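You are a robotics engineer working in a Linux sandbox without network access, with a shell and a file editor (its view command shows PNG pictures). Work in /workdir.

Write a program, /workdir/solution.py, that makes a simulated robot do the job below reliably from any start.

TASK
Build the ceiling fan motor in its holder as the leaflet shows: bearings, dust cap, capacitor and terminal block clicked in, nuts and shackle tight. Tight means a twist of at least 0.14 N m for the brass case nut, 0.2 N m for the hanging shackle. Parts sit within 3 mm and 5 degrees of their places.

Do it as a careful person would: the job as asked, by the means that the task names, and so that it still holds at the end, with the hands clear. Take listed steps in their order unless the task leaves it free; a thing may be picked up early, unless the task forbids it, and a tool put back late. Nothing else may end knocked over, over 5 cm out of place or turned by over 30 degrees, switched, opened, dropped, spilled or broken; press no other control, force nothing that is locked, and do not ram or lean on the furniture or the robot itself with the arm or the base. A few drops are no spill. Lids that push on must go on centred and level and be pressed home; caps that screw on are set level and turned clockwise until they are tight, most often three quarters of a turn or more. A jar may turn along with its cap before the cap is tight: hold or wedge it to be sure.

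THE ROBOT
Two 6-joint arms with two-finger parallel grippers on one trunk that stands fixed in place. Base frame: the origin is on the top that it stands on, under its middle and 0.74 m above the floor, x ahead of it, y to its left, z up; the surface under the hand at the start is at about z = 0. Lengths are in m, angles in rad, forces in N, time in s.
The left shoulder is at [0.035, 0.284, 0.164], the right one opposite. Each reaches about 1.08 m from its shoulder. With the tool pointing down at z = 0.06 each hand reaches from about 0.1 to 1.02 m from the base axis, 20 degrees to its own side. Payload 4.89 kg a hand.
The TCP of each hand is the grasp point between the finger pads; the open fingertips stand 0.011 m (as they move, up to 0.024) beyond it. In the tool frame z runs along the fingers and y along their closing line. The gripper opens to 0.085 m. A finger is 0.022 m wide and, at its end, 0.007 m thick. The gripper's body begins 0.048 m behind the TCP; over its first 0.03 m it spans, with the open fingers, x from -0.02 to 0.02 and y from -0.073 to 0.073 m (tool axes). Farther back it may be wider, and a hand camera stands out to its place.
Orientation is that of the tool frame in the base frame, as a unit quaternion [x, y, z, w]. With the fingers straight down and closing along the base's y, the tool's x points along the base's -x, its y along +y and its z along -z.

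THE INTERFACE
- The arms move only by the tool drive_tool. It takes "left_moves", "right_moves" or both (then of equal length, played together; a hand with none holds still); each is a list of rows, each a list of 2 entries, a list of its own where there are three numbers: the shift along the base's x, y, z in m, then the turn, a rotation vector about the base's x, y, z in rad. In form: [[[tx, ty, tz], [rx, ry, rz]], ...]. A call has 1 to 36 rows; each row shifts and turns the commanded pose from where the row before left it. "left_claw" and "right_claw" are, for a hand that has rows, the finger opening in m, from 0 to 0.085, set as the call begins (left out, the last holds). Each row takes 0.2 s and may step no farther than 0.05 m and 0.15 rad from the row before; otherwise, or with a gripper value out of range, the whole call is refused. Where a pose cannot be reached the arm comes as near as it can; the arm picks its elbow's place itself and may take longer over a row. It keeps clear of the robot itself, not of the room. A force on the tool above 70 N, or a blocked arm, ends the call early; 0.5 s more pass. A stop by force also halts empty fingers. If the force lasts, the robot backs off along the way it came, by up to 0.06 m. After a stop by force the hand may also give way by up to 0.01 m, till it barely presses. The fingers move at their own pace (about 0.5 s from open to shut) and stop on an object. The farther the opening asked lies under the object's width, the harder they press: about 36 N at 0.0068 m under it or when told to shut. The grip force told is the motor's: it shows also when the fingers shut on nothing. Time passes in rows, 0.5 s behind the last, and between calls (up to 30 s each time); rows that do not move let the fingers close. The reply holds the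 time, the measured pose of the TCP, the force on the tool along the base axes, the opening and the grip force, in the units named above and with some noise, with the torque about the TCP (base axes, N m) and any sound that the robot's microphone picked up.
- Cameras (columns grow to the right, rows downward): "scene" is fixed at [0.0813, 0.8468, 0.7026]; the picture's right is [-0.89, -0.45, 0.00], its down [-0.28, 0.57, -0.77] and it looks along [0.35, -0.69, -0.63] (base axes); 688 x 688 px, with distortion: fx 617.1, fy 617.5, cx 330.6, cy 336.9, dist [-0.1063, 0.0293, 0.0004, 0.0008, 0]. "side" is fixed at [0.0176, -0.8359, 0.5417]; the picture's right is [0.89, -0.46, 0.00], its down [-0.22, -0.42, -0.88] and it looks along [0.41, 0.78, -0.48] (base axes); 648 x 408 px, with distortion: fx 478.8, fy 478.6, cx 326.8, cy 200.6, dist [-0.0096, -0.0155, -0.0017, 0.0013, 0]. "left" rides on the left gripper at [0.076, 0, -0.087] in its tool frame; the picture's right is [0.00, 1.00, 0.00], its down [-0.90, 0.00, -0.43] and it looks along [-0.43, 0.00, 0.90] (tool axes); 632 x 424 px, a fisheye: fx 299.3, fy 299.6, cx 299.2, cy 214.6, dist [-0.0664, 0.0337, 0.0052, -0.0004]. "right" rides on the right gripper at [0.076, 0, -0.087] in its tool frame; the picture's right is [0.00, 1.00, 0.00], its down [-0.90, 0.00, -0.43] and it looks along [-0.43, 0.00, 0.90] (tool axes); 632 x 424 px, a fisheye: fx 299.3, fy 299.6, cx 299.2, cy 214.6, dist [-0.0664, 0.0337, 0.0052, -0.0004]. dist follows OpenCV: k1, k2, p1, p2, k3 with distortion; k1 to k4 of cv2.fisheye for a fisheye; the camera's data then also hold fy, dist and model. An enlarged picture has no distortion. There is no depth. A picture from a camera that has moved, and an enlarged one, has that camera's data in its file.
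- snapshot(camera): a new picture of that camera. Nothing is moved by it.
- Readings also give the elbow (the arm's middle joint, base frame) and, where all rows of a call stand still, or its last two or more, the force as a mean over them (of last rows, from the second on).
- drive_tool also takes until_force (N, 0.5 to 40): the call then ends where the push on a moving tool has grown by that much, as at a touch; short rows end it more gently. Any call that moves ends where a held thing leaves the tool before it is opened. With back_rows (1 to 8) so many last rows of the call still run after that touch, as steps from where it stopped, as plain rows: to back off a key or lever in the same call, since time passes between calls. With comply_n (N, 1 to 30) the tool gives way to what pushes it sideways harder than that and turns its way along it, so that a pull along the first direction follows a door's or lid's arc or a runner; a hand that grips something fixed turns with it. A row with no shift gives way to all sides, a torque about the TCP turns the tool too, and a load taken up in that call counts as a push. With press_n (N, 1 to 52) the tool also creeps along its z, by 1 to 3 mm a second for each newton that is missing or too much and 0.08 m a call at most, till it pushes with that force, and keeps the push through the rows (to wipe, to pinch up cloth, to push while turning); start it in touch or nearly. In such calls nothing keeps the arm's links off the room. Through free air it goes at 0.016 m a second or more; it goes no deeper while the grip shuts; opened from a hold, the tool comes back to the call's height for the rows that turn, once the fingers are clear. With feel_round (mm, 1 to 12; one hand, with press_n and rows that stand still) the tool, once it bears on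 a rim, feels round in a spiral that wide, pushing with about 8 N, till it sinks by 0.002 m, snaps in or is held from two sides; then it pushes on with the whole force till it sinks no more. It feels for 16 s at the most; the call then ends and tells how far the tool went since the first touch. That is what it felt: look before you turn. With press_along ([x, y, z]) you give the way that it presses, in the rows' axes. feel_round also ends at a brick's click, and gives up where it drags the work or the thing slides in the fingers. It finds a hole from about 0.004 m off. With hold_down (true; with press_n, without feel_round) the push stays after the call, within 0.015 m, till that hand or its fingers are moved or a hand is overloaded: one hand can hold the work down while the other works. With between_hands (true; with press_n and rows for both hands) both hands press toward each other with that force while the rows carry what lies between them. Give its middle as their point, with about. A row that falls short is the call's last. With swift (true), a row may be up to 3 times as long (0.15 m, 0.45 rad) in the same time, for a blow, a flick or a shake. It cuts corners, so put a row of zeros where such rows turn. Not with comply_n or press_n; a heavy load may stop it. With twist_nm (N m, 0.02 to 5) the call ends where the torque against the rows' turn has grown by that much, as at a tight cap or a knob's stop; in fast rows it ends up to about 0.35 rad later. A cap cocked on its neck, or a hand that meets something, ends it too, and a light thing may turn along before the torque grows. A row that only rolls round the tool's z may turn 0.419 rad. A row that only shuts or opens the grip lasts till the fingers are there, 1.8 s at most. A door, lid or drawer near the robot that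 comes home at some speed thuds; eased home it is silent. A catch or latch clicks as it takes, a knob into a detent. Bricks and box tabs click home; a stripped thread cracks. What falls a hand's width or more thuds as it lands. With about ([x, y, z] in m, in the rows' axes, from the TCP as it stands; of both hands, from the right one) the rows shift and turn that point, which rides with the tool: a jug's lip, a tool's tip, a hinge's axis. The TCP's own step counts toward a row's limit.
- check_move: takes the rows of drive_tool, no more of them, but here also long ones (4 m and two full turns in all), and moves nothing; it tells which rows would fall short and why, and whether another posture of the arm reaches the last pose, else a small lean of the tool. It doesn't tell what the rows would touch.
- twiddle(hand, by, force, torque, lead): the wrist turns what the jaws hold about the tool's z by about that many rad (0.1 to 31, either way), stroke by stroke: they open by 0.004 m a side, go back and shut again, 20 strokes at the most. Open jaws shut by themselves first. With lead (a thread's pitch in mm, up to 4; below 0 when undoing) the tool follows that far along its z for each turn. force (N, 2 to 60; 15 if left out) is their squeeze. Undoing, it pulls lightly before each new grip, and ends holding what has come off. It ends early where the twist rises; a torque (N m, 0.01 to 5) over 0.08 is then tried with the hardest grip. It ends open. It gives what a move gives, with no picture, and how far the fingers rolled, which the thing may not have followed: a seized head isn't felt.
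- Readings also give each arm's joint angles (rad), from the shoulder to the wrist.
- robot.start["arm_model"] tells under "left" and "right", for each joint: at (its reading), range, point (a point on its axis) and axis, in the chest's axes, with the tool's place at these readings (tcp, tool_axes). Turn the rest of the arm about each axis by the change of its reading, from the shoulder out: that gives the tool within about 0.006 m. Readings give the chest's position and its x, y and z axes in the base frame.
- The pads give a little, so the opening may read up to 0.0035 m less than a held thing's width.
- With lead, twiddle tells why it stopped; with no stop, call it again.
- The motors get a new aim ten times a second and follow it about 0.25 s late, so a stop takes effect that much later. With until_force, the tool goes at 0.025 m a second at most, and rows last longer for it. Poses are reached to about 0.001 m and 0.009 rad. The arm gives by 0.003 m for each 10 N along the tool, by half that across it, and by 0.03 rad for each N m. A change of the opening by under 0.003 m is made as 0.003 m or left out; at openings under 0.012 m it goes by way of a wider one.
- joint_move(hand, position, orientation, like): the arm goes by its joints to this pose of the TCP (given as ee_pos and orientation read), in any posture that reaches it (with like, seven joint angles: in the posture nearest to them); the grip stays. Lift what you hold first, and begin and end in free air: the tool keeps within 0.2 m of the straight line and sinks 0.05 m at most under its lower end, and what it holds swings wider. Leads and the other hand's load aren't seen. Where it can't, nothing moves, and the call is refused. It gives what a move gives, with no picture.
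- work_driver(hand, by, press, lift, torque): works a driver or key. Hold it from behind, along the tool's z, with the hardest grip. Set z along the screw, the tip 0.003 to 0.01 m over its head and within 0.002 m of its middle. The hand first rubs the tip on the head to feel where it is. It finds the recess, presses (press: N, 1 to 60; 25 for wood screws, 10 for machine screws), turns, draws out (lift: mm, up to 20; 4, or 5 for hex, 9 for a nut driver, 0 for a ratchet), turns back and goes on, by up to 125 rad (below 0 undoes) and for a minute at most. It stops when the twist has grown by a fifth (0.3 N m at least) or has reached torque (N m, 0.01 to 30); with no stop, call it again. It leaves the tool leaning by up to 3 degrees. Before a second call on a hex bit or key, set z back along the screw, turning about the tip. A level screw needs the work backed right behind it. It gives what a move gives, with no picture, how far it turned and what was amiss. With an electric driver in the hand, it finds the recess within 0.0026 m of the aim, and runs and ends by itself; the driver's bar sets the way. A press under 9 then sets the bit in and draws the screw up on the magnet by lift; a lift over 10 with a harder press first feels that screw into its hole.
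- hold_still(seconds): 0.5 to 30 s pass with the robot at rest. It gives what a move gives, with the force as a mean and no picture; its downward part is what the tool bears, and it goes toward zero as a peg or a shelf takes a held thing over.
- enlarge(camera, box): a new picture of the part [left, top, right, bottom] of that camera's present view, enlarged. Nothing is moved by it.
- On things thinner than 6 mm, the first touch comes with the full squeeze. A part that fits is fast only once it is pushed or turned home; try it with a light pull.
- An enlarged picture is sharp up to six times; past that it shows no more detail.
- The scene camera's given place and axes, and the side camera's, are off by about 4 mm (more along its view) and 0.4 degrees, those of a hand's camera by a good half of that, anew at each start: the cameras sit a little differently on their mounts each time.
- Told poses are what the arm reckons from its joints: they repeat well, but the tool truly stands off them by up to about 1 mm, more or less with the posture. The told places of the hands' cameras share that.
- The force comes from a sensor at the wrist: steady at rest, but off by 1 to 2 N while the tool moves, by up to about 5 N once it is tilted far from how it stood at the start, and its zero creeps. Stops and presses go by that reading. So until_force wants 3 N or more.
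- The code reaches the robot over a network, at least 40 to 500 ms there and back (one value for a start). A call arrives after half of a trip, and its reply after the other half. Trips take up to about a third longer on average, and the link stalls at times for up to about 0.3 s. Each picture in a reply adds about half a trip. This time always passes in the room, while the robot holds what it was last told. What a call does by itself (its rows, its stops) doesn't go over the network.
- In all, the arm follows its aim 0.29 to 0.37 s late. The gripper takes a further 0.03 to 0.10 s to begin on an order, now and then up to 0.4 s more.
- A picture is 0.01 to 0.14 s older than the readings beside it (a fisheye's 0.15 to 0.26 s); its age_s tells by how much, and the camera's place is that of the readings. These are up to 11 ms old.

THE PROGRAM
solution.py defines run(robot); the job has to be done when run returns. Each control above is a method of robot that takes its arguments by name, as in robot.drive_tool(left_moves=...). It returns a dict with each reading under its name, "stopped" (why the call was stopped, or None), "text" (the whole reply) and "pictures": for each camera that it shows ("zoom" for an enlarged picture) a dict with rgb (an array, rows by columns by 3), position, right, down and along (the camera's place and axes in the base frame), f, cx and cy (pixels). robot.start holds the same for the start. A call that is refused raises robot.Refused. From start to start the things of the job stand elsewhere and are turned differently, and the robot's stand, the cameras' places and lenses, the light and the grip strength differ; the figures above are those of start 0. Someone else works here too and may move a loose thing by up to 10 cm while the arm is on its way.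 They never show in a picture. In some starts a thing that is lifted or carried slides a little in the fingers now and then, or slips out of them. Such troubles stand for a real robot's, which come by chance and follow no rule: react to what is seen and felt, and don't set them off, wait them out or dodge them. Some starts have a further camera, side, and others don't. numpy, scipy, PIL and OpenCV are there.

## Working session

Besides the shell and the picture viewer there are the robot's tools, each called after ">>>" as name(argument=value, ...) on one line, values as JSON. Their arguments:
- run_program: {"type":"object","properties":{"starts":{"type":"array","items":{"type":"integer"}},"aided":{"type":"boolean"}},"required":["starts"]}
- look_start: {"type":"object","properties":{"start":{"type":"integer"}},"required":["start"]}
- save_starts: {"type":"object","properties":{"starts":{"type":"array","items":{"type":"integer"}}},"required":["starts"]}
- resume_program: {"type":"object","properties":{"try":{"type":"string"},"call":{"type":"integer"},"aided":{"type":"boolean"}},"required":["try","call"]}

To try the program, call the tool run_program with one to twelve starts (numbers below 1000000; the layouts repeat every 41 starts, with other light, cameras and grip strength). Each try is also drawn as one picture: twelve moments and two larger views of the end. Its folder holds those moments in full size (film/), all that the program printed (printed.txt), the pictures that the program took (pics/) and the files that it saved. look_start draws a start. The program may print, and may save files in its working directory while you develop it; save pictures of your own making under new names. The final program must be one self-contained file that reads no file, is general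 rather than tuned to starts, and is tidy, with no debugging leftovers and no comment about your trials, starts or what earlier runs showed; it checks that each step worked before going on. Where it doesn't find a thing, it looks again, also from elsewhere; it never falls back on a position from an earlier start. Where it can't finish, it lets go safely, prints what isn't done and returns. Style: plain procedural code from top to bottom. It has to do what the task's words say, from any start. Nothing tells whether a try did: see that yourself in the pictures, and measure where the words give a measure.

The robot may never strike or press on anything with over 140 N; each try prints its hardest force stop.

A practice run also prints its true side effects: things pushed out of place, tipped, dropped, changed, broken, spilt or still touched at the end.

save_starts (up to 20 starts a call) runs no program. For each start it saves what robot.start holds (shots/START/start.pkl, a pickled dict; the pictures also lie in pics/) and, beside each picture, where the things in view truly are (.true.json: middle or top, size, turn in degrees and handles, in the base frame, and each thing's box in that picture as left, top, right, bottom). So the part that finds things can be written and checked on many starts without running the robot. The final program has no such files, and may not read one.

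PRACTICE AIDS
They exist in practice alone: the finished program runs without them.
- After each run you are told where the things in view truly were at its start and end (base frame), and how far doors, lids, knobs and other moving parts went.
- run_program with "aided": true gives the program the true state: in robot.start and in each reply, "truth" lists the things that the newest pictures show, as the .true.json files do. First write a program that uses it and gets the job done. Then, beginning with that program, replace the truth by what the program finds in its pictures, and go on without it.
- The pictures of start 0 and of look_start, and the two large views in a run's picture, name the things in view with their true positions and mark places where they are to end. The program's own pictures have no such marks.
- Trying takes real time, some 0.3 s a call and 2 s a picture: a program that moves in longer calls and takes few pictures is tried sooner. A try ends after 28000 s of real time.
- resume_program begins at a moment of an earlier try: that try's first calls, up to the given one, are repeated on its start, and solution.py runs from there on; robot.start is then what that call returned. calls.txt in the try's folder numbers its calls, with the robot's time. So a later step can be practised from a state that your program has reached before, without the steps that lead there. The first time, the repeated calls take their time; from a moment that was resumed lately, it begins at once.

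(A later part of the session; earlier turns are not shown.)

```bash
cd /workdir && cat src/60_grip.py src/70_handle.py
```

```text
# ---------------------------------------------------------------- choosing a grip

# Of each part, in mm: half its width at the grip, the stretch of its height that the pads may touch and how low they
# may reach as it is fitted. Then in degrees the least, the best and the greatest lean of the hand for fitting it.
GRIPS = {'red bearing': (16, 0, 10, 5, (-30, 10, 50)),
         'rotor ring': (6.2, 3, 17, 9, (-30, 0, 30)),
         'stator': (4.9, 116, 148, 100, (-50, 0, 50)),
         'spacer': (10.7, 0, 14, 3, (-60, 40, 60)),
         'cover': (22, 25, 36.5, 26.5, (30, 40, 60)),
         'washer': (8, 0, 2, -4.5, (-20, 0, 30)),
         'nut': (9.9, 16, 28, 14, (0, 0, 0)),
         'blue bearing': (17.5, 0, 11, 5, (20, 40, 60)),
         'dust cap': (25, 0, 11, 1.5, (20, 40, 60)),
         'carrier plate': (9.4, 11, 27.8, 11.5, (0, 30, 60)),
         'terminal block': (15, 0, 11.5, 6, (-40, 0, 40)),
         'capacitor': (12.6, 18, 38, 18, (-50, 0, 50)),
         'sleeve': (9.4, 8, 27, 8, (0, 30, 60)),
         'canopy': (14.8, 56, 68, 57.5, (0, 30, 50)),
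         'shackle': (16.2, 32, 53, 28, (0, 0, 0))}
FINGER_ROOM = 0.004
STEEPEST = np.radians(62)


def stations(kind, T):
    """Where the part can be gripped: a frame whose y is the closing line, the width, and the length along z to touch."""
    half, low, high = np.array(GRIPS[kind][:3]) * MM
    middle, found = (low + high) / 2 * UP, []
    for yaw in range(0, 360, 90 if kind in ('terminal block', 'shackle') else 15):
        R = rot(np.radians(yaw) * UP)
        width = {'terminal block': 0.0154, 'shackle': 0.0266}.get(kind, 2 * half) if yaw % 180 else 2 * half
        for out in (0.0537, -0.0537) if kind == 'rotor ring' else (0,):
            found.append((frame(middle + out * R[:, 1], R), width, high - low))
    if abs(T[2, 2]) < 0.5 and kind in ('nut', 'spacer', 'sleeve', 'capacitor', 'shackle'):
        length, up = W['shapes'][kind]['height'], unit(T[2, :3] * [1, 1, 0])
        found += [(frame(length / 2 * UP, np.c_[cross(way, up), way, up]), length, 0.01) for way in (UP, -UP)]
    return found


def seat_pads(S, width, length, lean, floors, aside):
    """The tool's pose on the part that gives the pads the best touch at a station, and the length of that touch.

    floors: planes (normal, height) in the part's frame that the pads stay above. aside: where on the pads it lies."""
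    R, tip = S[:3, :3] @ downward(0, lean), finger_reach(width)
    x, z = (grid.ravel() * MM for grid in np.meshgrid([aside / MM] if aside else np.arange(-12, 12.1), np.arange(-15, 40, 0.5)))
    corners = box_corners(hand_boxes(width + 2 * FINGER_ROOM, width)[:2]).reshape(-1, 3)
    along = np.linspace(-0.5, 0.5, 25) * length
    across, depth = x[:, None] + along * np.sin(lean), tip - z[:, None] + along * np.cos(lean)
    touching = (abs(across) < 0.0095) * (depth > 0.0025) * (depth < 0.0355)
    for normal, height in floors:
        n = normal @ R
        touching *= ((corners @ n).min() - x * n[0] - z * n[2] + normal @ S[:3, 3] > height - 1e-5)[:, None]
    firm = length * np.mean(touching * np.minimum(1, 0.3 + depth / 0.008), 1)
    i = np.argmax((firm - 0.2 * abs(x) + 0.02 * z + 1) * (firm > 0))
    return frame(S[:3, 3] - R @ (x[i], 0, z[i]), R), length * touching[i].mean()


def grips_on(thing, fitting, thorough):
    """Grips on the part as it lies, each with a cost. With fitting, only those with which it can be fitted.

    With thorough, also those that take it with the pads' edges or high up."""
    kind, grips = thing['kind'], []
    floor, (least, best, most) = GRIPS[kind][3] * MM, GRIPS[kind][4]
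    ground = cloud_of(thing)[:, 2].min() + (floor if kind == 'washer' else 0.0015)
    rises, asides = ((0, 0.005, 0.0115), (0, -0.005, 0.005, -0.008, 0.008)) if thorough else ((0, 0.005), (0,))
    if kind == 'washer':
        rises, asides = (0,), (-0.004,)
    flipped = turned(thing['T'], thing['T'][:3, 0] * np.pi, middle_of(thing))
    for T in (thing['T'], flipped) if kind in REVERSIBLE else (thing['T'],):
        seats = {}
        for S, width, length in stations(kind, T):
            slope, lengthwise = abs(T[2, :3] @ S[:3, 1]), S[2, 2] < 0.9
            for lean in range(least, most + 1, 10) if fitting else range(-170, 181, 10):
                steep = np.pi - tilt_of(T[:3, :3] @ S[:3, :3] @ downward(0, np.radians(lean)))
                if steep > STEEPEST or slope > 0.6 or (lengthwise and fitting):
                    continue
                for rise, aside in product(rises, asides):
                    floors = [(T[2, :3], ground + rise - T[2, 3])]
                    floors += [(UP, floor if fitting else 0.0015)] * (abs(lean) < 62 and not lengthwise)
                    key = (lean, rise, aside, width, *np.round(T[2, :3] @ S[:3, :3], 2))
                    if key not in seats:
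                        G, touch = seat_pads(S, width, length, np.radians(lean), floors, aside)
                        seats[key] = inverse(S) @ G, touch
                    G, touch = seats[key]
                    if touch > min(0.002, 0.4 * length) and not (grips and np.allclose(grips[-1]['G'], S @ G)):
                        cost = 0.3 * steep ** 2 + 2 * slope + 20 * rise + 30 * abs(aside) + 0.004 / (touch + 0.002)
                        grips.append(dict(cost=cost + 0.01 * abs(lean - best) * fitting, T=T, S=S, G=S @ G, width=width, lean=lean))
    return grips


def boxes_for(grip):
    return hand_boxes(grip['width'] + 2 * FINGER_ROOM, grip['width'])


def hover_height(thing, T, width):
    """How far the hand has to rise from its grip for the fingertips to be well above the part."""
    tips = moved(T, box_corners(hand_boxes(width)[:2]))[..., 2].min()
    return max(cloud_of(thing)[:, 2].max() - tips + 0.012, 0.03)


def crowding(room):
    """The cost of having so little room."""
    return np.inf if room < 0.0007 else 0.0015 / room


def hand_cost(T, boxes, around):
    """The cost, for its lack of room, of the hand's coming straight down to this pose."""
    cost = 0
    for z in (0, 0.012, 0.03):
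        if cost < np.inf:
            cost = max(cost, crowding(room_at(shifted(T, z * UP), boxes, around, most=0.01)))
    return cost


def arm_fits(hand, T, boxes, around, rise):
    return all(arm_room(hand, shifted(T, z * UP), boxes, around) is not None for z in (0, rise))


def best_goal(hand, grip, goals, around):
    """Of the (cost, pose) goals for the part the one that suits this grip best: (cost, pose of the tool)."""
    boxes, options, best = boxes_for(grip), [], (np.inf, None)
    for cost, goal in goals:
        T = goal @ grip['G']
        q = joints_for(hand, T)
        if q is not None:
            options.append((cost + 0.1 * abs(q[5]) + 0.1 * abs(q[4] - np.pi / 2), T))
    for cost, T in sorted(options, key=lambda option: option[0]):
        if cost + crowding(0.008) < best[0]:
            cost += hand_cost(T, boxes, around)
            if cost < best[0] and arm_fits(hand, T, boxes, around, 0.09):
                best = (cost, T)
    return best


def misses_like(T):
    """How often a grip with about this pose of the tool has gone wrong."""
    return sum(norm((T - M)[:3, 3]) < 0.02 and T[:3, 2] @ M[:3, 2] > 0.9 and abs(T[:3, 1] @ M[:3, 1]) > 0.85 for M in W['misses'])


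def plan_grip(thing, goals_for, fitting, thorough=False):
    """The best hand and grip to take the part from where it lies to one of its goals; None if there is none."""
    arounds = {(hand, park): scene(hand, [thing], park) for hand in HANDS for park in range(len(PARKS))}
    own, costs = np.float32(thinned(form_of(thing)['cloud'], 1500).T), hand_costs(middle_of(thing))
    options = [(grip['cost'] + missed + costs[hand] + 0.3 * (W['parked'][OTHER[hand]] != park), hand, park, grip)
               for grip in grips_on(thing, fitting, thorough) for missed in [misses_like(grip['T'] @ grip['G'])]
               for hand, park in arounds]
    ends, best = {}, dict(cost=np.inf)
    for cost, hand, park, grip in sorted(options, key=lambda option: option[0]):
        G, T, boxes, around = grip['G'], grip['T'] @ grip['G'], boxes_for(grip), arounds[hand, park]
        key = (hand, park, *np.round(np.r_[inverse(G)[:3, 3] * 10, G[2, :3], G[0, :3] * (thing['kind'] in KEYED)], 3))
        if cost + grip.get('crowding', 0.15) + ends.get(key, (0.3,))[0] >= best['cost']:
            continue
        if 'crowding' not in grip:
            nearly_shut = hand_boxes(grip['width'] + 2 * FINGER_ROOM, grip['width'] + 0.003)
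            grip['crowding'] = hand_cost(T, boxes, around) if hand_gap(G, nearly_shut, own, 0.002) > 0.0005 else np.inf
        cost += grip['crowding']
        if cost < best['cost'] and arm_fits(hand, T, boxes, around, hover_height(thing, T, grip['width'])):
            if key not in ends:
                ends[key] = best_goal(hand, grip, goals_for(hand, grip, around), around)
            if cost + ends[key][0] < best['cost']:
                best = dict(grip, hand=hand, park=park, goal=ends[key][1] @ inverse(G), cost=cost + ends[key][0])
    return best if 'hand' in best else None


def free_spots(thing):
    """For each hand the places on the bench with the most room for setting the part down."""
    tree, spots = cKDTree(scene('right', [thing])['points'][:2].T), {}
    grid = np.array([(x, y, 0) for x in np.arange(0.2, 0.63, 0.015) for y in np.arange(-0.5, 0.45, 0.015)])
    grid = grid[[within_reach('part', spot + (0.06, 0, 0)) and within_reach('part', spot - (0, 0.05, 0)) for spot in grid]]
    room = tree.query(grid[:, :2])[0] - form_of(thing)['size']
    for hand in HANDS:
        reach = norm((grid * MIRROR[hand] - SHOULDER)[:, :2])
        cost = (0.015 / np.clip(room, 1e-4, 0.06) + 5 * np.maximum(0, abs(reach - 0.48) - 0.12) + 0.5 * norm(grid - middle_of(thing))
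                + 3 * np.maximum(0, (grid * MIRROR[hand])[:, 1] - 0.1))
        spots[hand] = []
        for i in np.argsort(cost):
            if len(spots[hand]) < 3 and room[i] > 0.012 and all(norm(grid[i] - spot) > 0.06 for _, spot in spots[hand]):
                spots[hand].append((cost[i], grid[i]))
    return spots


def plan_move(thing):
    """A plan to set the part down at a free place: upright, or else on its side so that it can be stood up next."""
    kind, spots, boxes = thing['kind'], free_spots(thing), hand_boxes(0.04)
    places = {}
    for hand in HANDS:
        around = scene(hand, [thing], 0)
        places[hand] = [(cost, spot, R) for cost, spot in spots[hand] for R in rest_axes(UPRIGHT, 360, 30)]
        for cost, spot, R in list(places[hand]) if len(KINDS[kind][3]) > 1 else ():
            T = frame(spot + R @ (0.025, 0, 0.025), R @ downward(0, -0.6))
            if hand_cost(T, boxes, around) < 0.2 and arm_fits(hand, T, boxes, around, 0.05) and norm(spot - middle_of(thing)) > 0.02:
                places[hand] += [(cost + 3, spot, R @ rot(ON_SIDE) @ rot(turn * UP)) for turn in (0, np.pi)]

    def goals_for(hand, grip, around):
        S = grip['S'][:3, :3]
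        roll = rot(-heading(S[:, 0] if S[2, 2] > 0.9 else S[:, 2]) * UP)
        return [(cost, resting(kind, R @ roll, spot)) for cost, spot, R in places[hand]
                if (R @ roll @ grip['G'][:3, :3])[2, 2] < -np.cos(STEEPEST) and abs(R[2] @ roll @ S[:, 1]) < 0.1]

    return plan_grip(thing, goals_for, False) or plan_grip(thing, goals_for, False, True)


# ---------------------------------------------------------------- picking up and setting down

def lower(hand, T, force=5, step=0.002):
    """Lowers the tool to the pose, or till it meets something. Tells how far above the pose it has ended."""
    glide(hand, T, step, until_force=force)
    return tool(hand)[2, 3] - T[2, 3]


def rise(hand, height, **options):
    return glide(hand, shifted(W['aim'][hand], height * UP), 0.012, **options)


def set_fingers(hand, width):
    drive(hand, [], claw=width, wait=4)


def shut_on(hand, kind, width):
    """Grips a part: a washer gently, lest it flips, and the rubber sleeve so lightly that it stays round."""
    if kind == 'sleeve':
        for squeeze in (0.0012, 0.0016, 0.002):
            set_fingers(hand, width + FINGER_ROOM)
            set_fingers(hand, width - squeeze)
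            log('sleeve', mm(squeeze), mm(opening(hand)), grip_force(hand))
            if grip_force(hand) > 1.8:
                break
    else:
        for claw in (0.0175, 0.0135) if kind == 'washer' else (0,):
            set_fingers(hand, claw)


def gripping(hand, kind, width, give):
    """Tells whether the fingers stand on a part of this width, or of up to give less."""
    return -give < opening(hand) - width < 0.0028 and (grip_force(hand) > 4 or kind == 'sleeve')


def holding(hand):
    """Makes sure that the part is still between the fingers."""
    thing = W['held'][hand]
    if thing['slipped'] or not gripping(hand, thing['kind'], thing['width'], 0.0025):
        raise Missing(f"the {thing['kind']} has left the fingers")


def look_again(hand, thing):
    """Makes sure, from just above it, that the part still lies as it was measured."""
    form = form_of(thing)
    pics = [screened(photo(hand, middle_of(thing), form['size'] + 0.01), thing)]
    here, best = (fit(form, T, pics, (1, 1, 0.2, 0.3, 0.3, 2), reaches=(1, 0.7, 0.5, 0.35))
                  for T in (thing['T'], search(form, [thing['T']], pics, 0.008, 0.5 * MM)[0][1]))
    scores = [match(form, T, pics, alone=False) for T in (here, best)]
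    log('hover', thing['kind'], pics[0].get('name'), np.round(scores, 2), 'here', mm(here[:3, 3] - thing['T'][:3, 3]), deg(rotvec(here[:3, :3] @ thing['T'][:3, :3].T)), 'best', mm(best[:3, 3] - thing['T'][:3, 3]))
    T = best if scores[1] > scores[0] + 0.12 else here
    if max(scores) < 0.3 or apart(T, thing['T'])[0] > 0.0035:
        raise Missing(f"the {thing['kind']} has been moved")
    thing['T'] = T


def pick_up(thing, plan):
    hand, wide = plan['hand'], plan['width'] + 2 * FINGER_ROOM
    thing['T'] = plan['T']
    height = hover_height(thing, thing['T'] @ plan['G'], plan['width'])
    make_way(hand, plan['park'])
    W['misses'].append(thing['T'] @ plan['G'])
    travel(hand, shifted(thing['T'] @ plan['G'], height * UP), claw=wide, wait=2)
    look_again(hand, thing)
    grasp = thing['T'] @ plan['G']
    heights = [height, *np.arange(height - 0.002, 0.01, -0.004), 0.008, 0.006, 0.004, 0.002, 0]
    if drive(hand, [shifted(grasp, z * UP) for z in heights], until_force=6) and apart(tool(hand), grasp)[0] > 0.002:
        rise(hand, height)
        raise Missing(f"the fingers met something at the {thing['kind']}")
    settle(hand, grasp)
    off = moved(inverse(tool(hand)), grasp[:3, 3])
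    shut_on(hand, thing['kind'], plan['width'])
    log('gripped', mm(off), 'width', mm(opening(hand)), mm(plan['width']), W['reading'][hand + '_grasp_force'], force_on(hand))
    if not gripping(hand, thing['kind'], plan['width'], 0.007):
        set_fingers(hand, wide)
        rise(hand, height)
        raise Missing(f"the fingers missed the {thing['kind']}")
    W['misses'].pop()
    thing.update(grip=shifted(inverse(plan['G']), 0.5 * off * (1, 0, 1)), width=opening(hand), wide=wide, slipped=False)
    W['held'][hand] = thing
    rise(hand, 0.045, wait=1)
    holding(hand)


def look_in_hand(hand):
    """Measures how the part sits in the fingers, also where it has slid or turned in them."""
    thing = W['held'][hand]
    holding(hand)
    form, T, closing = form_of(thing), tool(hand) @ thing['grip'], tool(hand)[:3, 1]
    middle = moved(T, form['middle'])
    pics = [photo(hand, middle, form['size'] + 0.012)]
    ray = unit(middle - pics[0]['eye'])
    axes = np.c_[unit(cross(closing, ray)), closing, unit(ray - closing * (ray @ closing))]
    large, reaches = form['size'] > 0.04, (1.5, 1, 0.7, 0.5, 0.35, 0.25)
    F = fit(form, T, pics, (1, 2, 0.3 if large else 0.03, 0.3, 0.5 if large else 0.1, 0.3), axes, reaches)
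    poses = [shifted(turned(T, angle * closing, middle), -drop * UP)
             for angle in np.radians(np.arange(-30, 31, 3)) for drop in (-0.003, 0, 0.003, 0.006, 0.01)]
    slid = max((fit(form, S, pics, (2, 2, 1 if large else 0.2, 1, 3, 1), axes, reaches)
                for _, S in search(form, poses, pics, 0.003, 0.5 * MM)[:8]), key=lambda S: evidence(form, S, pics))
    for name, S in (('in hand', F), ('  slid', slid)):
        log(name, pics[0]['name'], round(match(form, T, pics), 2), round(match(form, S, pics), 2), round(evidence(form, S, pics)), mm((moved(S, form['middle']) - middle) @ tool(hand)[:3, :3]), deg(rotvec(S[:3, :3] @ T[:3, :3].T) @ tool(hand)[:3, :3]))
    if match(form, slid, pics) > match(form, F, pics) + 0.1 and evidence(form, slid, pics) > 1.3 * evidence(form, F, pics):
        F = slid
    if thing['kind'] == 'sleeve' and match(form, F, pics) < 0.3:
        thing['slipped'] = True
        holding(hand)
    if thing['kind'] == 'cover':
        F = turned_to_marks('holes', F, pics, 5)
    thing['grip'] = inverse(tool(hand)) @ F


def carrying(hand, T):
    """The pose of the tool that puts the part it holds at this pose."""
    return T @ inverse(W['held'][hand]['grip'])


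def let_go(hand):
    """Opens the fingers and notes where the part is."""
    thing = W['held'].pop(hand)
    thing['T'] = tool(hand) @ thing['grip']
    set_fingers(hand, thing['wide'])
    return thing


def set_down(hand, T):
    travel(hand, carrying(hand, shifted(T, 0.03 * UP)))
    look_in_hand(hand)
    if lower(hand, carrying(hand, shifted(T, 0.006 * UP)), 5, 0.003) > 0.002:
        W['things'].append(dict(kind='lump', T=frame(moved(T, form_of(W['held'][hand])['middle']) * (1, 1, 0))))
        raise Trouble('something lies in the way')
    short = lower(hand, carrying(hand, shifted(T, -0.004 * UP)), 3.5, 0.001)
    log('set down', mm(short - 0.004))
    thing = let_go(hand)
    thing.update(T=T, sure=False)
    rise(hand, hover_height(thing, tool(hand), thing['wide']))
```

```bash
cd /workdir && cat src/80_fit.py
```

```text
# ---------------------------------------------------------------- fitting a part

# Of each part: what it goes onto and, as heights of its foot over that thing's origin in mm, from where it is lowered,
# where it may catch on the way, below which it may be let go, how low the hand must be able to take it, and its home.
FITS = {'red bearing': ('case', 31, [27], 25, 23.5, 21),
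        'rotor ring': ('case', 48, [44, 41], 38.5, 37.5, 34),
        'stator': ('case', 43, [39, 31], 27, 23, 22),
        'spacer': ('shaft', 181, [177, 94], 85, 60, 59.8),
        'cover': ('case', 181, [62, 51], 49, 44, 44),
        'washer': ('stud', 67, [64], 60, 56, 48.5),
        'nut': ('stud in washer', 67, [64], 60, 55, 50.5),
        'blue bearing': ('shaft', 181, [177, 94, 81], 85, 77, 74),
        'dust cap': ('shaft', 181, [167, 84, 81], 82, 77, 77),
        'carrier plate': ('shaft', 181, [177], 140, 94, 94),
        'terminal block': ('carrier plate', 12, [8], 7, 4, 3),
        'capacitor': ('carrier plate', 14, [10], 9, 4, 3),
        'sleeve': ('shaft', 181, [177], 150, 122, 121.8),
        'canopy': ('shaft', 181, [139, 123, 97], 105, 95, 94.8),
        'shackle': ('shaft', 181, [177], 175, 168, 162.8)}
POCKETS = {'terminal block': (-24, 0), 'capacitor': (25, 0)}

# Parts that click in: the fingers' opening for pressing on them and the height of their top, in mm.
CLICKS = {'red bearing': (18, 10), 'blue bearing': (21, 11), 'dust cap': (26, 12), 'terminal block': (6, 17), 'capacitor': (14, 38)}

# Parts that screw on: the twist in N m that makes them tight, and how high in mm the fingertips are while turning them.
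THREADS = {'nut': (0.14, 69.5), 'shackle': (0.2, 194)}


def fitted(kind):
    return [thing for thing in known(kind) if not thing.get('loose')]


def target_for(kind):
    """What the next part of this kind goes onto, as it is known so far."""
    name = FITS[kind][0]
    if name.startswith('stud'):
        return dict(kind=name, T=W['case']['T'] @ frame(np.r_[STUDS[len(fitted(kind))], 0] * MM))
    return dict(kind=name, T=W['case']['T']) if name == 'shaft' else fitted(name)[0]


def seat(kind, target, height, yaw=0.):
    """The part's pose on its target with its foot at this height in mm."""
    return target['T'] @ frame(np.r_[POCKETS.get(kind, (0, 0)), height] * MM, rot(yaw * UP))


def yaws_for(kind):
    return np.radians(np.arange(0, 360, {'cover': 120, 'terminal block': 180}.get(kind, 15)))


def lookouts(hand, T):
    """Two poses side by side, straight above the given one, where the open hand has room."""
    boxes, around = hand_boxes(0.085), scene(hand)
    for height in np.arange(0.02, 0.2, 0.01):
        poses = [shifted(T, height * UP + side * T[:3, 1]) for side in (-0.016, 0, 0.016)]
        if all(room_at(P, boxes, around) > 0.012 for P in poses):
            break
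    return poses


def measure(thing, pics, rises=(0,)):
    """Measures a thing in the holder, near where it is thought to be. Tells how well it matches."""
    form, kind, T = form_of(thing), thing['kind'], thing['T']
    pics, poses = [screened(pic, thing) for pic in pics], [T]
    if kind in ('carrier plate', 'terminal block', 'capacitor', 'canopy'):
        poses += [turned(T, 0.035 * level(angle)) for angle in np.arange(6) * np.pi / 3]
    if kind in ('carrier plate', 'terminal block', 'shackle'):
        poses = [turned(P, yaw * UP) for P in poses for yaw in np.radians(np.arange(-12, 13, 3))]
    if kind == 'shaft':
        poses, rises = [shifted(T, (x, y, 0)) for x, y in product((-0.002, 0, 0.002), repeat=2)], (-1.5, 0, 1.5)
    tilt = 0.1 if kind in ('case', 'stud', 'stud in washer') else 1
    found = [T] + [P for _, P in search(form, poses, pics, 0.004, 0.4 * MM, np.array(rises) * MM)[:3]]
    found = [fit(form, P, pics, (1, 1, 0.2 if len(rises) == 1 else 1, tilt, tilt, 2), reaches=(0.8, 0.6, 0.45, 0.35, 0.25, 0.2))
             for P in found]
    T = max(found, key=lambda P: match(form, P, pics, alone=False) - 10 * apart(P, thing['T'])[0])
    if kind == 'case':
        T = turned_to_marks('studs', T, pics, 8)
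    log('sight', kind, pics[0].get('name'), round(match(form, T, pics, alone=False), 2), mm(moved(T, form['middle']) - middle_of(thing)), deg(rotvec(T[:3, :3] @ thing['T'][:3, :3].T)))
    thing['T'] = T
    return match(form, T, pics, alone=False)


def pictures_from(hand, poses, thing):
    pics = []
    for T in poses:
        travel(hand, T, claw=0.085)
        pics.append(photo(hand, middle_of(thing), form_of(thing)['size'] + 0.008))
    return pics


def take_aim(hand, T, target):
    """Measures what a part goes onto, with the hand turned as it will be at pose T. The motor has play in its holder."""
    pics = pictures_from(hand, lookouts(hand, T)[::2], target)
    before, middle = target['T'], middle_of(target)
    if measure(target, pics) < 0.3:
        target['T'] = before
        raise Trouble(f"the {target['kind']} cannot be made out")
    ray = moved(target['T'], form_of(target)['height'] * UP) - np.mean([pic['eye'] for pic in pics], 0)
    target['T'] = shifted(target['T'], ray * (middle - middle_of(target))[2] / ray[2])
    for thing in W['things'] if target['kind'] != 'carrier plate' else ():
        if thing['kind'] in (*FITS, 'case') and not thing.get('loose') and thing is not target:
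            thing['T'] = shifted(thing['T'], middle_of(target) - middle)


def foot_height(hand, target):
    return moved(inverse(target['T']), (tool(hand) @ W['held'][hand]['grip'])[:3, 3])[2] / MM


def slide_on(hand, kind, target, yaw):
    """Lowers the held part on its way home till it is held up, slowly where it may catch. Tells its height."""
    _, _, catches, _, lowest, home = FITS[kind]
    for force in (5, 7, 7):
        heights = [foot_height(hand, target)]
        while heights[-1] > home - 2:
            heights.append(heights[-1] - (1 if any(-2 < heights[-1] - z < 6 for z in catches + [lowest, home]) else 3.5))
        drive(hand, [carrying(hand, seat(kind, target, z, yaw)) for z in heights[1:]], wait=1, until_force=force)
        height = foot_height(hand, target)
        log('slid to', round(height, 1), force_on(hand))
        if height < lowest + 1.5 or height > heights[0] - 1:
            break
    return height


def insert(hand, kind, target, yaw):
    """Brings the held part over its target and lowers it till it is safe to let go."""
    _, start, _, safe, _, _ = FITS[kind]
    travel(hand, carrying(hand, seat(kind, target, start + 20, yaw)), wait=2)
    look_in_hand(hand)
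    above = carrying(hand, seat(kind, target, start, yaw))
    glide(hand, above, 0.004, until_force=6, wait=1)
    settle(hand, above)
    for _ in range(3):
        height = slide_on(hand, kind, target, yaw)
        holding(hand)
        if height < safe:
            return
        before = tool(hand)
        drive(hand, [], wait=4, press_n=8, feel_round=3, press_along=[0, 0, -1])
        log('felt', mm(tool(hand)[:3, 3] - before[:3, 3]))
        if foot_height(hand, target) > height - 1.5:
            break
        target = dict(target, T=shifted(target['T'], (tool(hand) - before)[:3, 3] * (1, 1, 0)))
    if foot_height(hand, target) > safe:
        raise Trouble(f'the {kind} does not go in')


def press_pose(hand, thing, centre, width):
    """The pose with the most room in which the fingertips bear on the centre of the part's top."""
    around, yaw = scene(hand, [thing]), heading(W['aim'][hand][:3, 1]) + np.pi / 2
    stances = [(0, aside * MM) for aside in (0, 3, -3, 6, -6)]
    stances += [(lean, -0.011 * np.sign(lean)) for lean in np.outer(np.arange(0.1, 1.01, 0.1), (1, -1)).ravel()]
    poses = []
    for lean, aside in stances:
        R = downward(yaw, lean)
        T = frame(centre - R @ (aside, 0, finger_reach(width)), R)
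        if arm_room(hand, T, hand_boxes(width), around) is not None:
            gaps = [hand_gap(shifted(T, z * UP), hand_boxes(wide, width), around['points'], 0.003)
                    for z, wide in ((0, width), (0.014, opening(hand)))]
            poses.append((min(0.0015, *gaps), T))
    if not poses:
        raise Trouble(f"no way to press on the {thing['kind']}")
    log('press pose', [round(p[0] * 1000, 1) for p in poses[:9]], deg(np.pi - tilt_of(max(poses, key=lambda item: item[0])[1])), mm(max(p[0] for p in poses)))
    return max(poses, key=lambda item: item[0])[1]


def press_home(hand, thing, home, force):
    """Presses on the part's top with both fingertips. Tells how far above its home it then is, in mm."""
    width, top = np.array(CLICKS[thing['kind']]) * MM
    T = press_pose(hand, thing, moved(home, top * UP), width)
    rise(hand, max(0.002, T[2, 3] + 0.014 - W['aim'][hand][2, 3]))
    glide(hand, shifted(T, 0.014 * UP), 0.008, until_force=6)
    set_fingers(hand, width)
    log('press touch', mm(lower(hand, shifted(T, -0.004 * UP), 4, 0.001) - 0.004))
    drive(hand, [], wait=10, press_n=force, press_along=[0, 0, -1])
    log('pressed', mm(tool(hand)[:3, 3] - T[:3, 3]))
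    glide(hand, shifted(T, 0.004 * UP), 0.003, wait=1)
    height = lower(hand, shifted(T, -0.004 * UP), 4, 0.001) - 0.004
    glide(hand, shifted(T, 0.012 * UP), 0.004)
    log('height after press', mm(height), W['heard'])
    return height / MM


def click_in(hand, thing, home):
    """Presses the part till it is heard to snap in, or sits as low as it does when it has."""
    for force in (32, 45):
        height = press_home(hand, thing, home, force)
        if W['heard'] and height < 2.5:
            return
    if height > 0.5:
        raise Trouble(f"the {thing['kind']} does not click in")


def window(hand, T, width, around):
    """How far the tool can roll round its axis from this pose: anticlockwise and clockwise."""
    boxes, ends = hand_boxes(width + 2 * FINGER_ROOM, width), []
    for way in (-0.1, 0.1):
        angle = 0
        while True:
            P = turned(T, (angle + way) * T[:3, 2])
            if abs(angle) > 6 or arm_room(hand, P, boxes, around) is None or room_at(P, boxes, around, most=0.005) < 0.002:
                break
            angle += way
        ends.append(abs(angle))
    return ends


def roll(hand, T, start, end, step, claw, **options):
    """Sets the fingers at pose T rolled clockwise by start, then rolls on to end. Tells whether it was stopped."""
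    angles = np.r_[start, start, np.linspace(start, end, int(abs(end - start) / step) + 2)]
    return drive(hand, [turned(T, angle * T[:3, 2]) for angle in angles], claw, **options)


def hold_canopy(hand):
    """Presses on the canopy's shoulder. That jams it on the shaft, which would else turn along with the shackle.

    Gives the pose to which the hand has to withdraw."""
    top, boxes, around = moved(fitted('canopy')[0]['T'], 0.054 * UP), hand_boxes(0.012), scene(hand)
    for lean, yaw in product((64, 60), (80, 70, 90, 60, 100, 50, 110, 120)):
        side = -np.radians(yaw) * MIRROR[hand][1]
        R = downward(side, -np.radians(lean))
        T = frame(top + 0.031 * level(side) - R @ (0.011, 0, finger_reach(0.012)), R)
        away = shifted(T, 0.02 * UP - 0.14 * R[:, 2])
        if joints_for(hand, T) is not None and route(hand, W['aim'][hand], away, hand_boxes(0.085, 0.012), around):
            travel(hand, away, claw=0.012)
            glide(hand, shifted(T, 0.012 * UP), 0.01, until_force=8)
            log('canopy touch', mm(lower(hand, shifted(T, -0.006 * UP), 4, 0.001) - 0.006))
            drive(hand, [], wait=8, press_n=35, press_along=[0, 0, -1], hold_down=True)
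            return away
    raise Trouble('the canopy cannot be held')


def tighten(hand, thing, T, back, ahead):
    """Turns the held part down its thread stroke by stroke, and at last in small steps. Tells the twists it met.

    T: where the hand takes hold anew. back, ahead: how far it has room to roll."""
    kind, width, grasp = thing['kind'], thing['width'], W['aim'][hand]
    wide = 0.045 if kind in KEYED else thing['wide']
    angle, rolled, twists, zeros = 0., 0., np.zeros(1), [W['reading'][hand + '_torque'][2]]
    tight = THREADS[kind][0]
    while rolled < 60 and (twists > 1.45 * tight).sum() < 2 and (twists > 0.08).sum() < (10 if max(twists) > 1.2 * tight else 20):
        if angle > ahead - 0.1:
            W['held'].pop(hand, None)
            if grasp is not T or kind in KEYED:
                drive(hand, [], claw=wide, wait=3)
                glide(hand, turned(T, angle * T[:3, 2]), 0.002)
            start = angle - np.pi if kind in KEYED else -back
            roll(hand, T, angle, start, 0.4, wide)
            grasp, angle = T, start
            zeros.append(W['reading'][hand + '_torque'][2])
        seated, before = max(twists[-3:]) > 0.08, joints_of(hand)[5]
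        limit, end = 0.3 if seated else 0.14, min(ahead, angle + (0.25 if seated else np.pi))
        stopped = roll(hand, grasp, angle, end, 0.07 if seated else 0.3, 0., wait=2, twist_nm=limit)
        gone = (joints_of(hand)[5] - before) * MIRROR[hand][1]
        angle, rolled = angle + gone, rolled + max(gone, 0.1)
        twist = W['reading'][hand + '_torque'][2] - np.mean(zeros)
        twists = np.r_[twists, (limit if seated else 0.1) if stopped and 'torque' in stopped else twist]
        log('rolled', round(rolled, 2), 'twist', round(twists[-1], 3), mm(opening(hand)), force_on(hand))
        if abs(opening(hand) - width) > 0.004:
            raise Missing(f'the {kind} has left the fingers')
    return twists


def screw_on(hand, thing):
    """Screws the held part on till it is tight, and lets go of it."""
    kind, grasp, other = thing['kind'], W['aim'][hand], OTHER[hand]
    tight, tips = THREADS[kind]
    T = frame(np.r_[grasp[:2, 3], tips * MM + finger_reach(thing['width'])], grasp[:3, :3])
    back, ahead = window(hand, T, thing['width'], scene(hand))
    log('window', back, ahead)
    if back + ahead < (3.3 if kind in KEYED else 0.6):
        raise Trouble(f'no room to turn the {kind}')
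    away = hold_canopy(other) if kind == 'shackle' else None
    try:
        twists = tighten(hand, thing, T, back, ahead)
    finally:
        W['held'].pop(hand, None)
        set_fingers(hand, thing['wide'])
        thing['hold'] = frame(T[:3, 3], tool(hand)[:3, :3])
        thing['home'] = frame(thing['home'][:3, 3], rot(heading((tool(hand) @ thing['grip'])[:3, 0]) * UP))
        if away is not None:
            rise(other, 0.025)
            glide(other, away)
    if max(twists) < tight:
        raise Trouble(f'the {kind} took a twist of only {max(twists):.2f} N m')


def make_fast(hand, thing):
    """Screws the part tight, clicks it in or just lets go of it, as its kind asks."""
    if thing['kind'] in THREADS:
        screw_on(hand, thing)
    elif hand in W['held']:
        let_go(hand)
    if thing['kind'] in CLICKS:
        click_in(hand, thing, thing['home'])
    thing['fast'] = True


def verdict(thing, pics):
    """Tells whether the pictures show a part that was put in as 'home', as sitting 'high' in its place, or as 'gone'."""
    thing['T'] = thing['home']
    before, score = middle_of(thing), measure(thing, pics, np.arange(-2, 9))
    off = middle_of(thing) - before
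    if score < 0.4 or norm(off[:2]) > 0.004:
        return 'gone'
    if abs(off[2]) > 0.0027 or tilt_of(thing['T']) > 0.07:
        return 'high'
    thing['T'] = shifted(thing['T'], -off[2] * UP)
    return 'home'


def check(hand, thing):
    """Backs away from the part just fitted and makes sure that it sits where it belongs."""
    thing['T'] = thing['home']
    poses = lookouts(hand, W['aim'][hand])
    glide(hand, poses[1], 0.012)
    if verdict(thing, pictures_from(hand, poses[::2], thing)) != 'home':
        raise Trouble(f"the {thing['kind']} does not sit in its place")
```

```bash
cd /workdir && cat src/90_job.py; cat dev/sim.py; cat dev/go.py
```

```text
# ---------------------------------------------------------------- the job

PARTS = ['red bearing', 'rotor ring', 'stator', 'spacer', 'cover', 'washer', 'washer', 'washer', 'nut', 'nut', 'nut',
         'blue bearing', 'dust cap', 'carrier plate', 'terminal block', 'capacitor', 'sleeve', 'canopy', 'shackle']


def plan_fit(thing, target):
    """A plan to take the part from where it lies straight onto its target; None if there is none."""
    kind = thing['kind']
    goals = [seat(kind, target, FITS[kind][4], yaw) for yaw in yaws_for(kind)]

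    def goals_for(hand, grip, around):
        if kind in THREADS:
            return [(3 / (0.1 + sum(window(hand, goal @ grip['G'], grip['width'], around))), goal) for goal in goals[::2]]
        return [(0, goal) for goal in goals]

    return plan_grip(thing, goals_for, True)


def neighbours(thing, gap):
    """The loose parts within this gap of the thing, the nearest first."""
    tree = cKDTree(cloud_of(thing))
    gaps = [(tree.query(cloud_of(other))[0].min(), other) for other in W['things'] if other.get('loose') and other is not thing]
    return [other for distance, other in sorted(gaps, key=lambda item: item[0]) if distance < gap]


def burdens(thing):
    """The loose parts that lie or lean on the thing."""
    tree, top = cKDTree(cloud_of(thing)[:, :2]), middle_of(thing)[2]
    return [other for other in neighbours(thing, 0.006) if cloud_of(other)[:, 2].min() > top - 0.004
            and tree.query(middle_of(other)[:2])[0] < 0.012
            or 0.2 < abs(other['T'][2, 2]) < 0.98 and cloud_of(other)[:, 2].max() > cloud_of(thing)[:, 2].max()]


def move_away(thing):
    """Sets a part down where it is free. Tells whether there was a way to."""
    plan = plan_move(thing)
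    if plan:
        log('move', thing['kind'], [plan[k] for k in ('hand', 'park', 'lean')], round(plan['cost'], 2), mm(plan['goal'][:3, 3]))
        pick_up(thing, plan)
        set_down(plan['hand'], plan['goal'])
    return plan is not None


def bring(kind):
    """Puts the next part of this kind in its place, after clearing it and standing it up if need be. Gives the part."""
    for _ in range(6):
        thing, target = locate(kind), target_for(kind)
        thing['chosen'] = 2
        log('located', kind, DEV['n'] - 1, round(thing['score'], 2), mm(middle_of(thing)), deg(tilt_of(thing['T'])))
        if any(confirmed(other, other['kind']) and any(other is burden for burden in burdens(thing)) and move_away(other)
               for other in neighbours(thing, 0.006)):
            continue
        plan = plan_fit(thing, target)
        if plan:
            break
        if not move_away(thing) and not any(other['kind'] != 'washer' and confirmed(other, other['kind']) and move_away(other)
                                            for other in neighbours(thing, 0.05)):
            thing['chosen'] = -2
            raise Trouble(f'the fingers have no room at the {kind}')
    else:
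        raise Trouble(f'the {kind} cannot be stood up')
    hand, yaw = plan['hand'], heading((inverse(target['T']) @ plan['goal'])[:3, 0])
    log('plan', [plan[k] for k in ('hand', 'park', 'lean')], round(plan['cost'], 2), deg(yaw))
    make_way(hand, plan['park'])
    take_aim(hand, seat(kind, target, FITS[kind][1], yaw) @ plan['G'], target)
    pick_up(thing, plan)
    W['heard'] = False
    thing.update(home=seat(kind, target, FITS[kind][5], yaw), hold=seat(kind, target, FITS[kind][4], yaw) @ plan['G'],
                 plan=plan, fast=False)
    insert(hand, kind, target, yaw)
    checkpoint(kind.split()[0] + '_in')
    return thing


def come_back(thing):
    """Takes the open hand back to where it let go of the part."""
    hand, T = thing['plan']['hand'], thing['hold']
    make_way(hand, thing['plan']['park'])
    travel(hand, lookouts(hand, T)[1], claw=thing['wide'])
    if thing['kind'] in THREADS and lower(hand, T, 6) > 0.002:
        raise Trouble(f"the fingers met something at the {thing['kind']}")


def fit_part(kind):
    """Fits the next part of this kind. If one is in its place already from an attempt before, goes on with that."""
    thing = next((thing for thing in known(kind) if thing.get('loose') and 'home' in thing), None)
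    state = 'gone'
    if thing:
        thing['T'] = thing['home']
        state = verdict(thing, close_ups(thing, form_of(thing)['size'] + 0.012))
        log('second look', state)
    if state != 'home' or not thing['fast']:
        if state != 'gone' and kind in (*THREADS, *CLICKS):
            come_back(thing)
        else:
            if thing:
                del thing['home']
            thing = bring(kind)
        make_fast(thing['plan']['hand'], thing)
        check(thing['plan']['hand'], thing)
    thing['loose'] = False


def back_off(hand):
    """Lifts the hand, with what it holds, straight up till it is clear of things."""
    boxes, around = hand_boxes(opening(hand)), scene(hand)
    W['aim'][hand], load = tool(hand), load_of(hand)
    for height in np.arange(0, 0.2, 0.01):
        T = shifted(W['aim'][hand], height * UP)
        if room_at(T, boxes, around, load) > 0.015 or arm_room(hand, T, boxes, around) is None:
            break
    if height:
        glide(hand, T, 0.004, until_force=25)


def put_back(hand):
    """Sets what the hand holds down where it came from, or else lets it go on whatever is below."""
    thing = W['held'][hand]
    try:
        set_down(hand, thing['T'])
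    except Missing:
        raise
    except Trouble:
        lower(hand, shifted(tool(hand), -0.25 * UP), 5, 0.004)
        let_go(hand)
        back_off(hand)


def recover():
    """After a step that went wrong: frees the hands, puts back what they still hold and looks for what they dropped."""
    for hand in HANDS:
        thing = W['held'].get(hand)
        try:
            if thing:
                holding(hand)
                thing.pop('home', None)
            back_off(hand)
            if thing:
                put_back(hand)
        except Missing:
            spot = (tool(hand) @ W['held'].pop(hand)['grip'])[:3, 3]
            set_fingers(hand, thing['wide'])
            back_off(hand)
            if 'home' not in thing or norm((spot - thing['home'][:3, 3])[:2]) > 0.02:
                look_near(thing, spot)


def persist(tries, step, *arguments):
    """Does a step, and does it anew if it goes wrong."""
    for _ in range(tries):
        try:
            return step(*arguments)
        except Trouble as trouble:
            reason = str(trouble)
            log('TROUBLE', trouble)
            recover()
            checkpoint('recovered')
    raise Lost(reason)


def survey():
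    find_holder()
    add_found(PARTS, survey_pictures())


def unfitted():
    return [kind for index, kind in enumerate(PARTS) if len(fitted(kind)) <= PARTS[:index].count(kind)]


def withdraw():
    for hand in HANDS:
        make_way(hand, 0)


def run(robot):
    begin(robot)
    try:
        persist(3, survey)
        for kind in PARTS:
            persist(6, fit_part, kind)
    except (Lost, Trouble) as reason:
        print(f"Stopped, because {reason}. Not fitted: {', '.join(unfitted())}.")
    else:
        print('The motor is built.')
    try:
        persist(2, withdraw)
    except (Lost, Trouble) as reason:
        print(f'The hands are not parked, because {reason}.')
"""Kinematic simulation of the whole program with perfect perception, on random layouts."""
exec(open('/workdir/dev/lib.py').read())
import traceback
DEV=dict(n=0); OUT=[]; S={}
def log(*a):
    if a[0]=='TROUBLE':
        OUT.append(f"!{S['part']}:{a[1]}")
        pickle.dump(dict(W={k:v for k,v in W.items() if k not in('shapes','robot')},S=S),open(f"/tmp/stuck_{S['seed']}_{len(OUT)}.pkl",'wb'))
    if a[0]=='move': OUT.append(f"mv({a[1]})")
    if a[0]=='plan': S['hands']+=a[1][0][0]
    if a[0]=='press pose' and a[3]<1.4: OUT.append(f"press {S['part']} {a[1:]}")
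    if os.environ.get('V'): print(*a)
def checkpoint(n): pass
_route=route
def route(hand,A,B,boxes,around,load=None):
    t=time.time(); r=_route(hand,A,B,boxes,around,load); S['route']=max(S.get('route',0),time.time()-t)
    if r is None: S['fail']=(hand,A,B,boxes,around,load)
    return r
def reading():
    r=dict(text='',stopped=None)
    for h in HANDS:
        T=S[h]; q=joints_for(h,T)
        if q is None: OUT.append(f"UNREACH {S['part']} {mm(T[:3,3])}"); q=S[h+'q']
        S[h+'q']=q
        r.update({h+'_ee_pos':T[:3,3].copy(),h+'_orientation':Rotation.from_matrix(T[:3,:3]).as_quat(),h+'_joint angles':np.insert(q,2,0),h+'_width':S[h+'w'],h+'_grasp_force':30,h+'_ft_force':[0,0,0],h+'_torque':[0,0,0.22*(S['rolled']>8)]})
    return r
def call(name,**a):
    for h in HANDS:
        if h+'_claw' in a: S[h+'w']=max(a[h+'_claw'],S['solid']*(h==S.get('worker')))
        for t,r in a.get(h+'_moves',()):
            roll_=norm(np.cross(r,S[h][:3,2]))<0.01
            if norm(np.array(t))>0.05 or norm(np.array(r))>(0.419 if roll_ else 0.15): OUT.append(f"ROW {S['part']} {np.round(t,3)} {np.round(r,2)}")
            S[h]=shifted(turned(S[h],np.array(r,float)),np.array(t,float)); S['rows']+=1
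            if 'twist_nm' in a: S['rolled']+=norm(np.array(r))
            if joints_for(h,S[h]) is None: OUT.append(f"unreach {S['part']} {mm(S[h][:3,3])}"); break
    W['reading']=reading(); return W['reading']
def photo(hand,p,size): return dict(eye=moved(S[hand],CAMERA_AT),hand=hand)
def measure_bench(*a): pass
def find(wanted,pics,things): return [dict(S['things'][0],score=.8)] if wanted==['case'] else []
def measure_mount(h,pics): OUT.extend([f'cal{len(pics)}']*(len(pics)<6)); return S['things'][0]['T']
def add_found(wanted,pics): OUT.extend([f'survey{len(pics)}']*(len(pics)<8)); W['things']+=[dict(t) for t in S['things'][2:]]
def inspect(t): close_ups(t,form_of(t)['size']+0.016); return True
def measure(t,pics,rises=0): return .8
def look_again(*a): pass
def look_in_hand(*a): pass
def holding(h): pass
def gripping(*a): return True
def shut_on(h,k,w): S.update(solid=w,worker=h,rolled=0); set_fingers(h,0); S['solid']=w*(k in THREADS)
def lower(hand,T,force=5,step=0.002):
    z=0.004*(force<4.5); glide(hand,shifted(T,z*UP),step); return z
def slide_on(hand,kind,target,yaw):
    z=FITS[kind][4]; glide(hand,carrying(hand,seat(kind,target,z,yaw)),0.004); return z-0.01
_make_fast=make_fast
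def make_fast(h,t): _make_fast(h,t); S['solid']=0
def layout(seed):
    rng=np.random.default_rng(seed); base=pickle.load(open(f'/workdir/dev/found{seed%13}.pkl','rb'))
    if seed<13: th=base
    else:
        c=np.array([rng.choice([.315,.365]),rng.choice([.03,-.02,-.07,-.12]),0]); d=c-base[0]['T'][:3,3]
        th=[dict(t,T=shifted(t['T'],d)) for t in base if t['kind'] in('case','holder','tray','washer','cover','stand','stator')]
        th.sort(key=lambda t:{'case':0,'holder':1}.get(t['kind'],2)); W['case']=th[0]
        for t in base:
            k=t['kind']
            if k in [x['kind'] for x in th] and k!='nut' or k not in GRIPS: continue
            way={'nut':ON_SIDE,'capacitor':ON_SIDE,'shackle':ON_SIDE}.get(k,UPRIGHT)
            if k in('spacer','sleeve') and rng.random()<.35: way=ON_SIDE
            if k in('nut','shackle','capacitor') and rng.random()<.1: way=UPRIGHT if k!='nut' or rng.random()<.5 else ON_HEAD
            while 1:
                p=np.array([rng.uniform(.09,.65),c[1]+rng.uniform(-.5,.42),0]); n=dict(kind=k,T=resting(k,rot(rng.uniform(0,6.3)*UP)@rot(way),p),score=.8)
                if SH[k]['size']<.04 and p[1]>c[1] and rng.random()<.7: continue
                cl=cloud_of(n)[:,:2]; r=SH[k]['size']
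                if not within_reach(k,p+(r,0,0)) or not within_reach(k,p+(r,r,0)) or not within_reach(k,p+(r,-r,0)) or min(norm(p[:2]-b) for b in((.06,.42),(.06,-.42),(0,0)))<.11+r: continue
                if all(cKDTree(cloud_of(o)[:,:2]).query(cl)[0].min()>.004 and overlap(n,o)<.05 and norm((middle_of(o)-p)[:2])>.7*form_of(o)['size'] for o in th): break
            th.append(n)
    for t in th:
        if t['kind'] in GRIPS: t['loose']=True
    st=[t for t in th if t['kind']=='stator'][0]
    if not any(t['kind']=='stand' for t in th): st['T'][2,3]=.0043; th.append(dict(kind='stand',T=frame(st['T'][:3,3]*(1,1,0))))
    return th
def simulate(seed):
    OUT.clear(); t0=time.time(); th=layout(seed)
    S.clear(); S.update(seed=seed,things=th,rows=0,rolled=0,solid=0,part='survey',hands='',leftw=.085,rightw=.085,left=frame((.525,.2,.33),downward(np.pi)),right=frame((.528,-.19,.29),downward(np.pi)))
    W.clear(); W.update(shapes=SH,things=[],held={},aim={h:S[h] for h in HANDS},pictured={},misread={h:[np.zeros(3)] for h in HANDS},offset={h:np.zeros(3) for h in HANDS},parked={h:None for h in HANDS},last_seen=np.zeros(3),heard=False,misses=[],surroundings=np.array([[2.,0,0]]),wall=1.,reading=reading())
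    slow=0
    try:
        persist(2,survey)
        for i,k in enumerate(PARTS):
            S['part']=k; t1=time.time()
            try: persist(3,fit_part,k)
            except (Lost,Trouble) as e:
                OUT.append(f'GAVEUP {k}'); W['held'].clear(); S['solid']=0
                c=[t for t in known(k) if t.get('loose')]; t=min(c,key=lambda t:t.get('chosen',0)) if c else dict(kind=k)
                if not c: W['things'].append(t)
                t.update(T=seat(k,target_for(k),FITS[k][5]),loose=False)
            slow=max(slow,time.time()-t1)
        S['part']='end'; persist(2,withdraw)
    except (Lost,Trouble) as e: OUT.append(f'FATAL {e}')
    except Exception: OUT.append(traceback.format_exc())
    out=[o for i,o in enumerate(OUT) if i==0 or o!=OUT[i-1] and not(o.startswith('unreach') and OUT[i-1].startswith('unreach'))]
    mv=[o[3:6] for o in out if o.startswith('mv')]
    print(seed,mm(th[0]['T'][:2,3]),f"{time.time()-t0:.0f}s/{slow:.0f}",S['hands'],'mv:'+','.join(mv),' | '.join(o for o in out if not o.startswith('mv'))[:int(os.environ.get('N',500))],flush=True)
if __name__=='__main__':
    for a in sys.argv[1:]:
        a=list(map(int,a.split('-')))
        for s in range(a[0],a[-1]+1): simulate(s)
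KINDNAME = {'bright rotor ring': 'rotor ring', 'rewound stator': 'stator', 'brass spacer': 'spacer', 'small copper-brown cover': 'cover', 'case washer': 'washer', 'blue carrier plate': 'carrier plate', 'black rubber sleeve': 'sleeve', 'copper-brown canopy': 'canopy', 'red-sealed bearing': 'red bearing', 'brass case nut': 'nut', 'blue-sealed bearing': 'blue bearing', 'steel dust cap': 'dust cap', 'white can capacitor': 'capacitor', 'terminal block': 'terminal block', 'hanging shackle': 'shackle'}
def true_off(thing):
    c = [np.array(t.get('middle', t.get('centre'))) - middle_of(thing) for t in DEV['last'].get('truth', DEV.get('truths', [])) if KINDNAME.get(t['name']) == thing['kind']]
    return 'true-est ' + str(mm(min(c, key=norm))) if c else ''
_call2 = call
def call(name, **a):
    r = _call2(name, **a)
    if r.get('truth'): DEV['truths'] = r['truth']
    return r
_inspect, _measure = inspect, measure
def inspect(thing):
    k, m = thing['kind'], middle_of(thing); ok = _inspect(thing)
    log('inspect', k, '->', thing['kind'] if ok else 'NOT THERE', f"p{DEV['n'] - 1:03d}", round(thing['score'], 2), mm(middle_of(thing)), 'moved', round(1000 * norm(middle_of(thing) - m), 1), 'tilt', deg(tilt_of(thing['T'])), true_off(thing))
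    return ok
def measure(thing, pics, rises=(0,)):
    s = _measure(thing, pics, rises)
    if true_off(thing): log('   ', true_off(thing))
    return s
def guarded(step):
    def f(*a):
        try: return step(*a)
        except (Trouble, Lost): raise
        except Exception:
            log('BUG', traceback.format_exc()); raise Trouble('bug')
    return f
def run(robot):
    try:
        if robot.start['clock'] > 5: restore(robot)
        else:
            begin(robot); persist(3, guarded(survey))
            log('things', [(t['kind'], round(t.get('score', 0), 2), mm(middle_of(t))) for t in W['things']])
            log('survey lacks', [k for i, k in enumerate(PARTS) if sum(t['kind'] == k for t in W['things']) <= PARTS[:i].count(k)])
            checkpoint('survey')
        DEV['lenient'] = LENIENT
        for kind in unfitted():
            try:
                persist(4, guarded(fit_part), kind); checkpoint(kind.split()[0])
            except (Lost, Trouble) as e:
                log('GAVE UP', kind, e)
                if kind in ('stator', 'cover', 'carrier plate', 'canopy'): break
        log('unfitted', unfitted())
        persist(2, withdraw); log('END')
    except Exception:
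        log('FATAL', traceback.format_exc())
LENIENT = True
```

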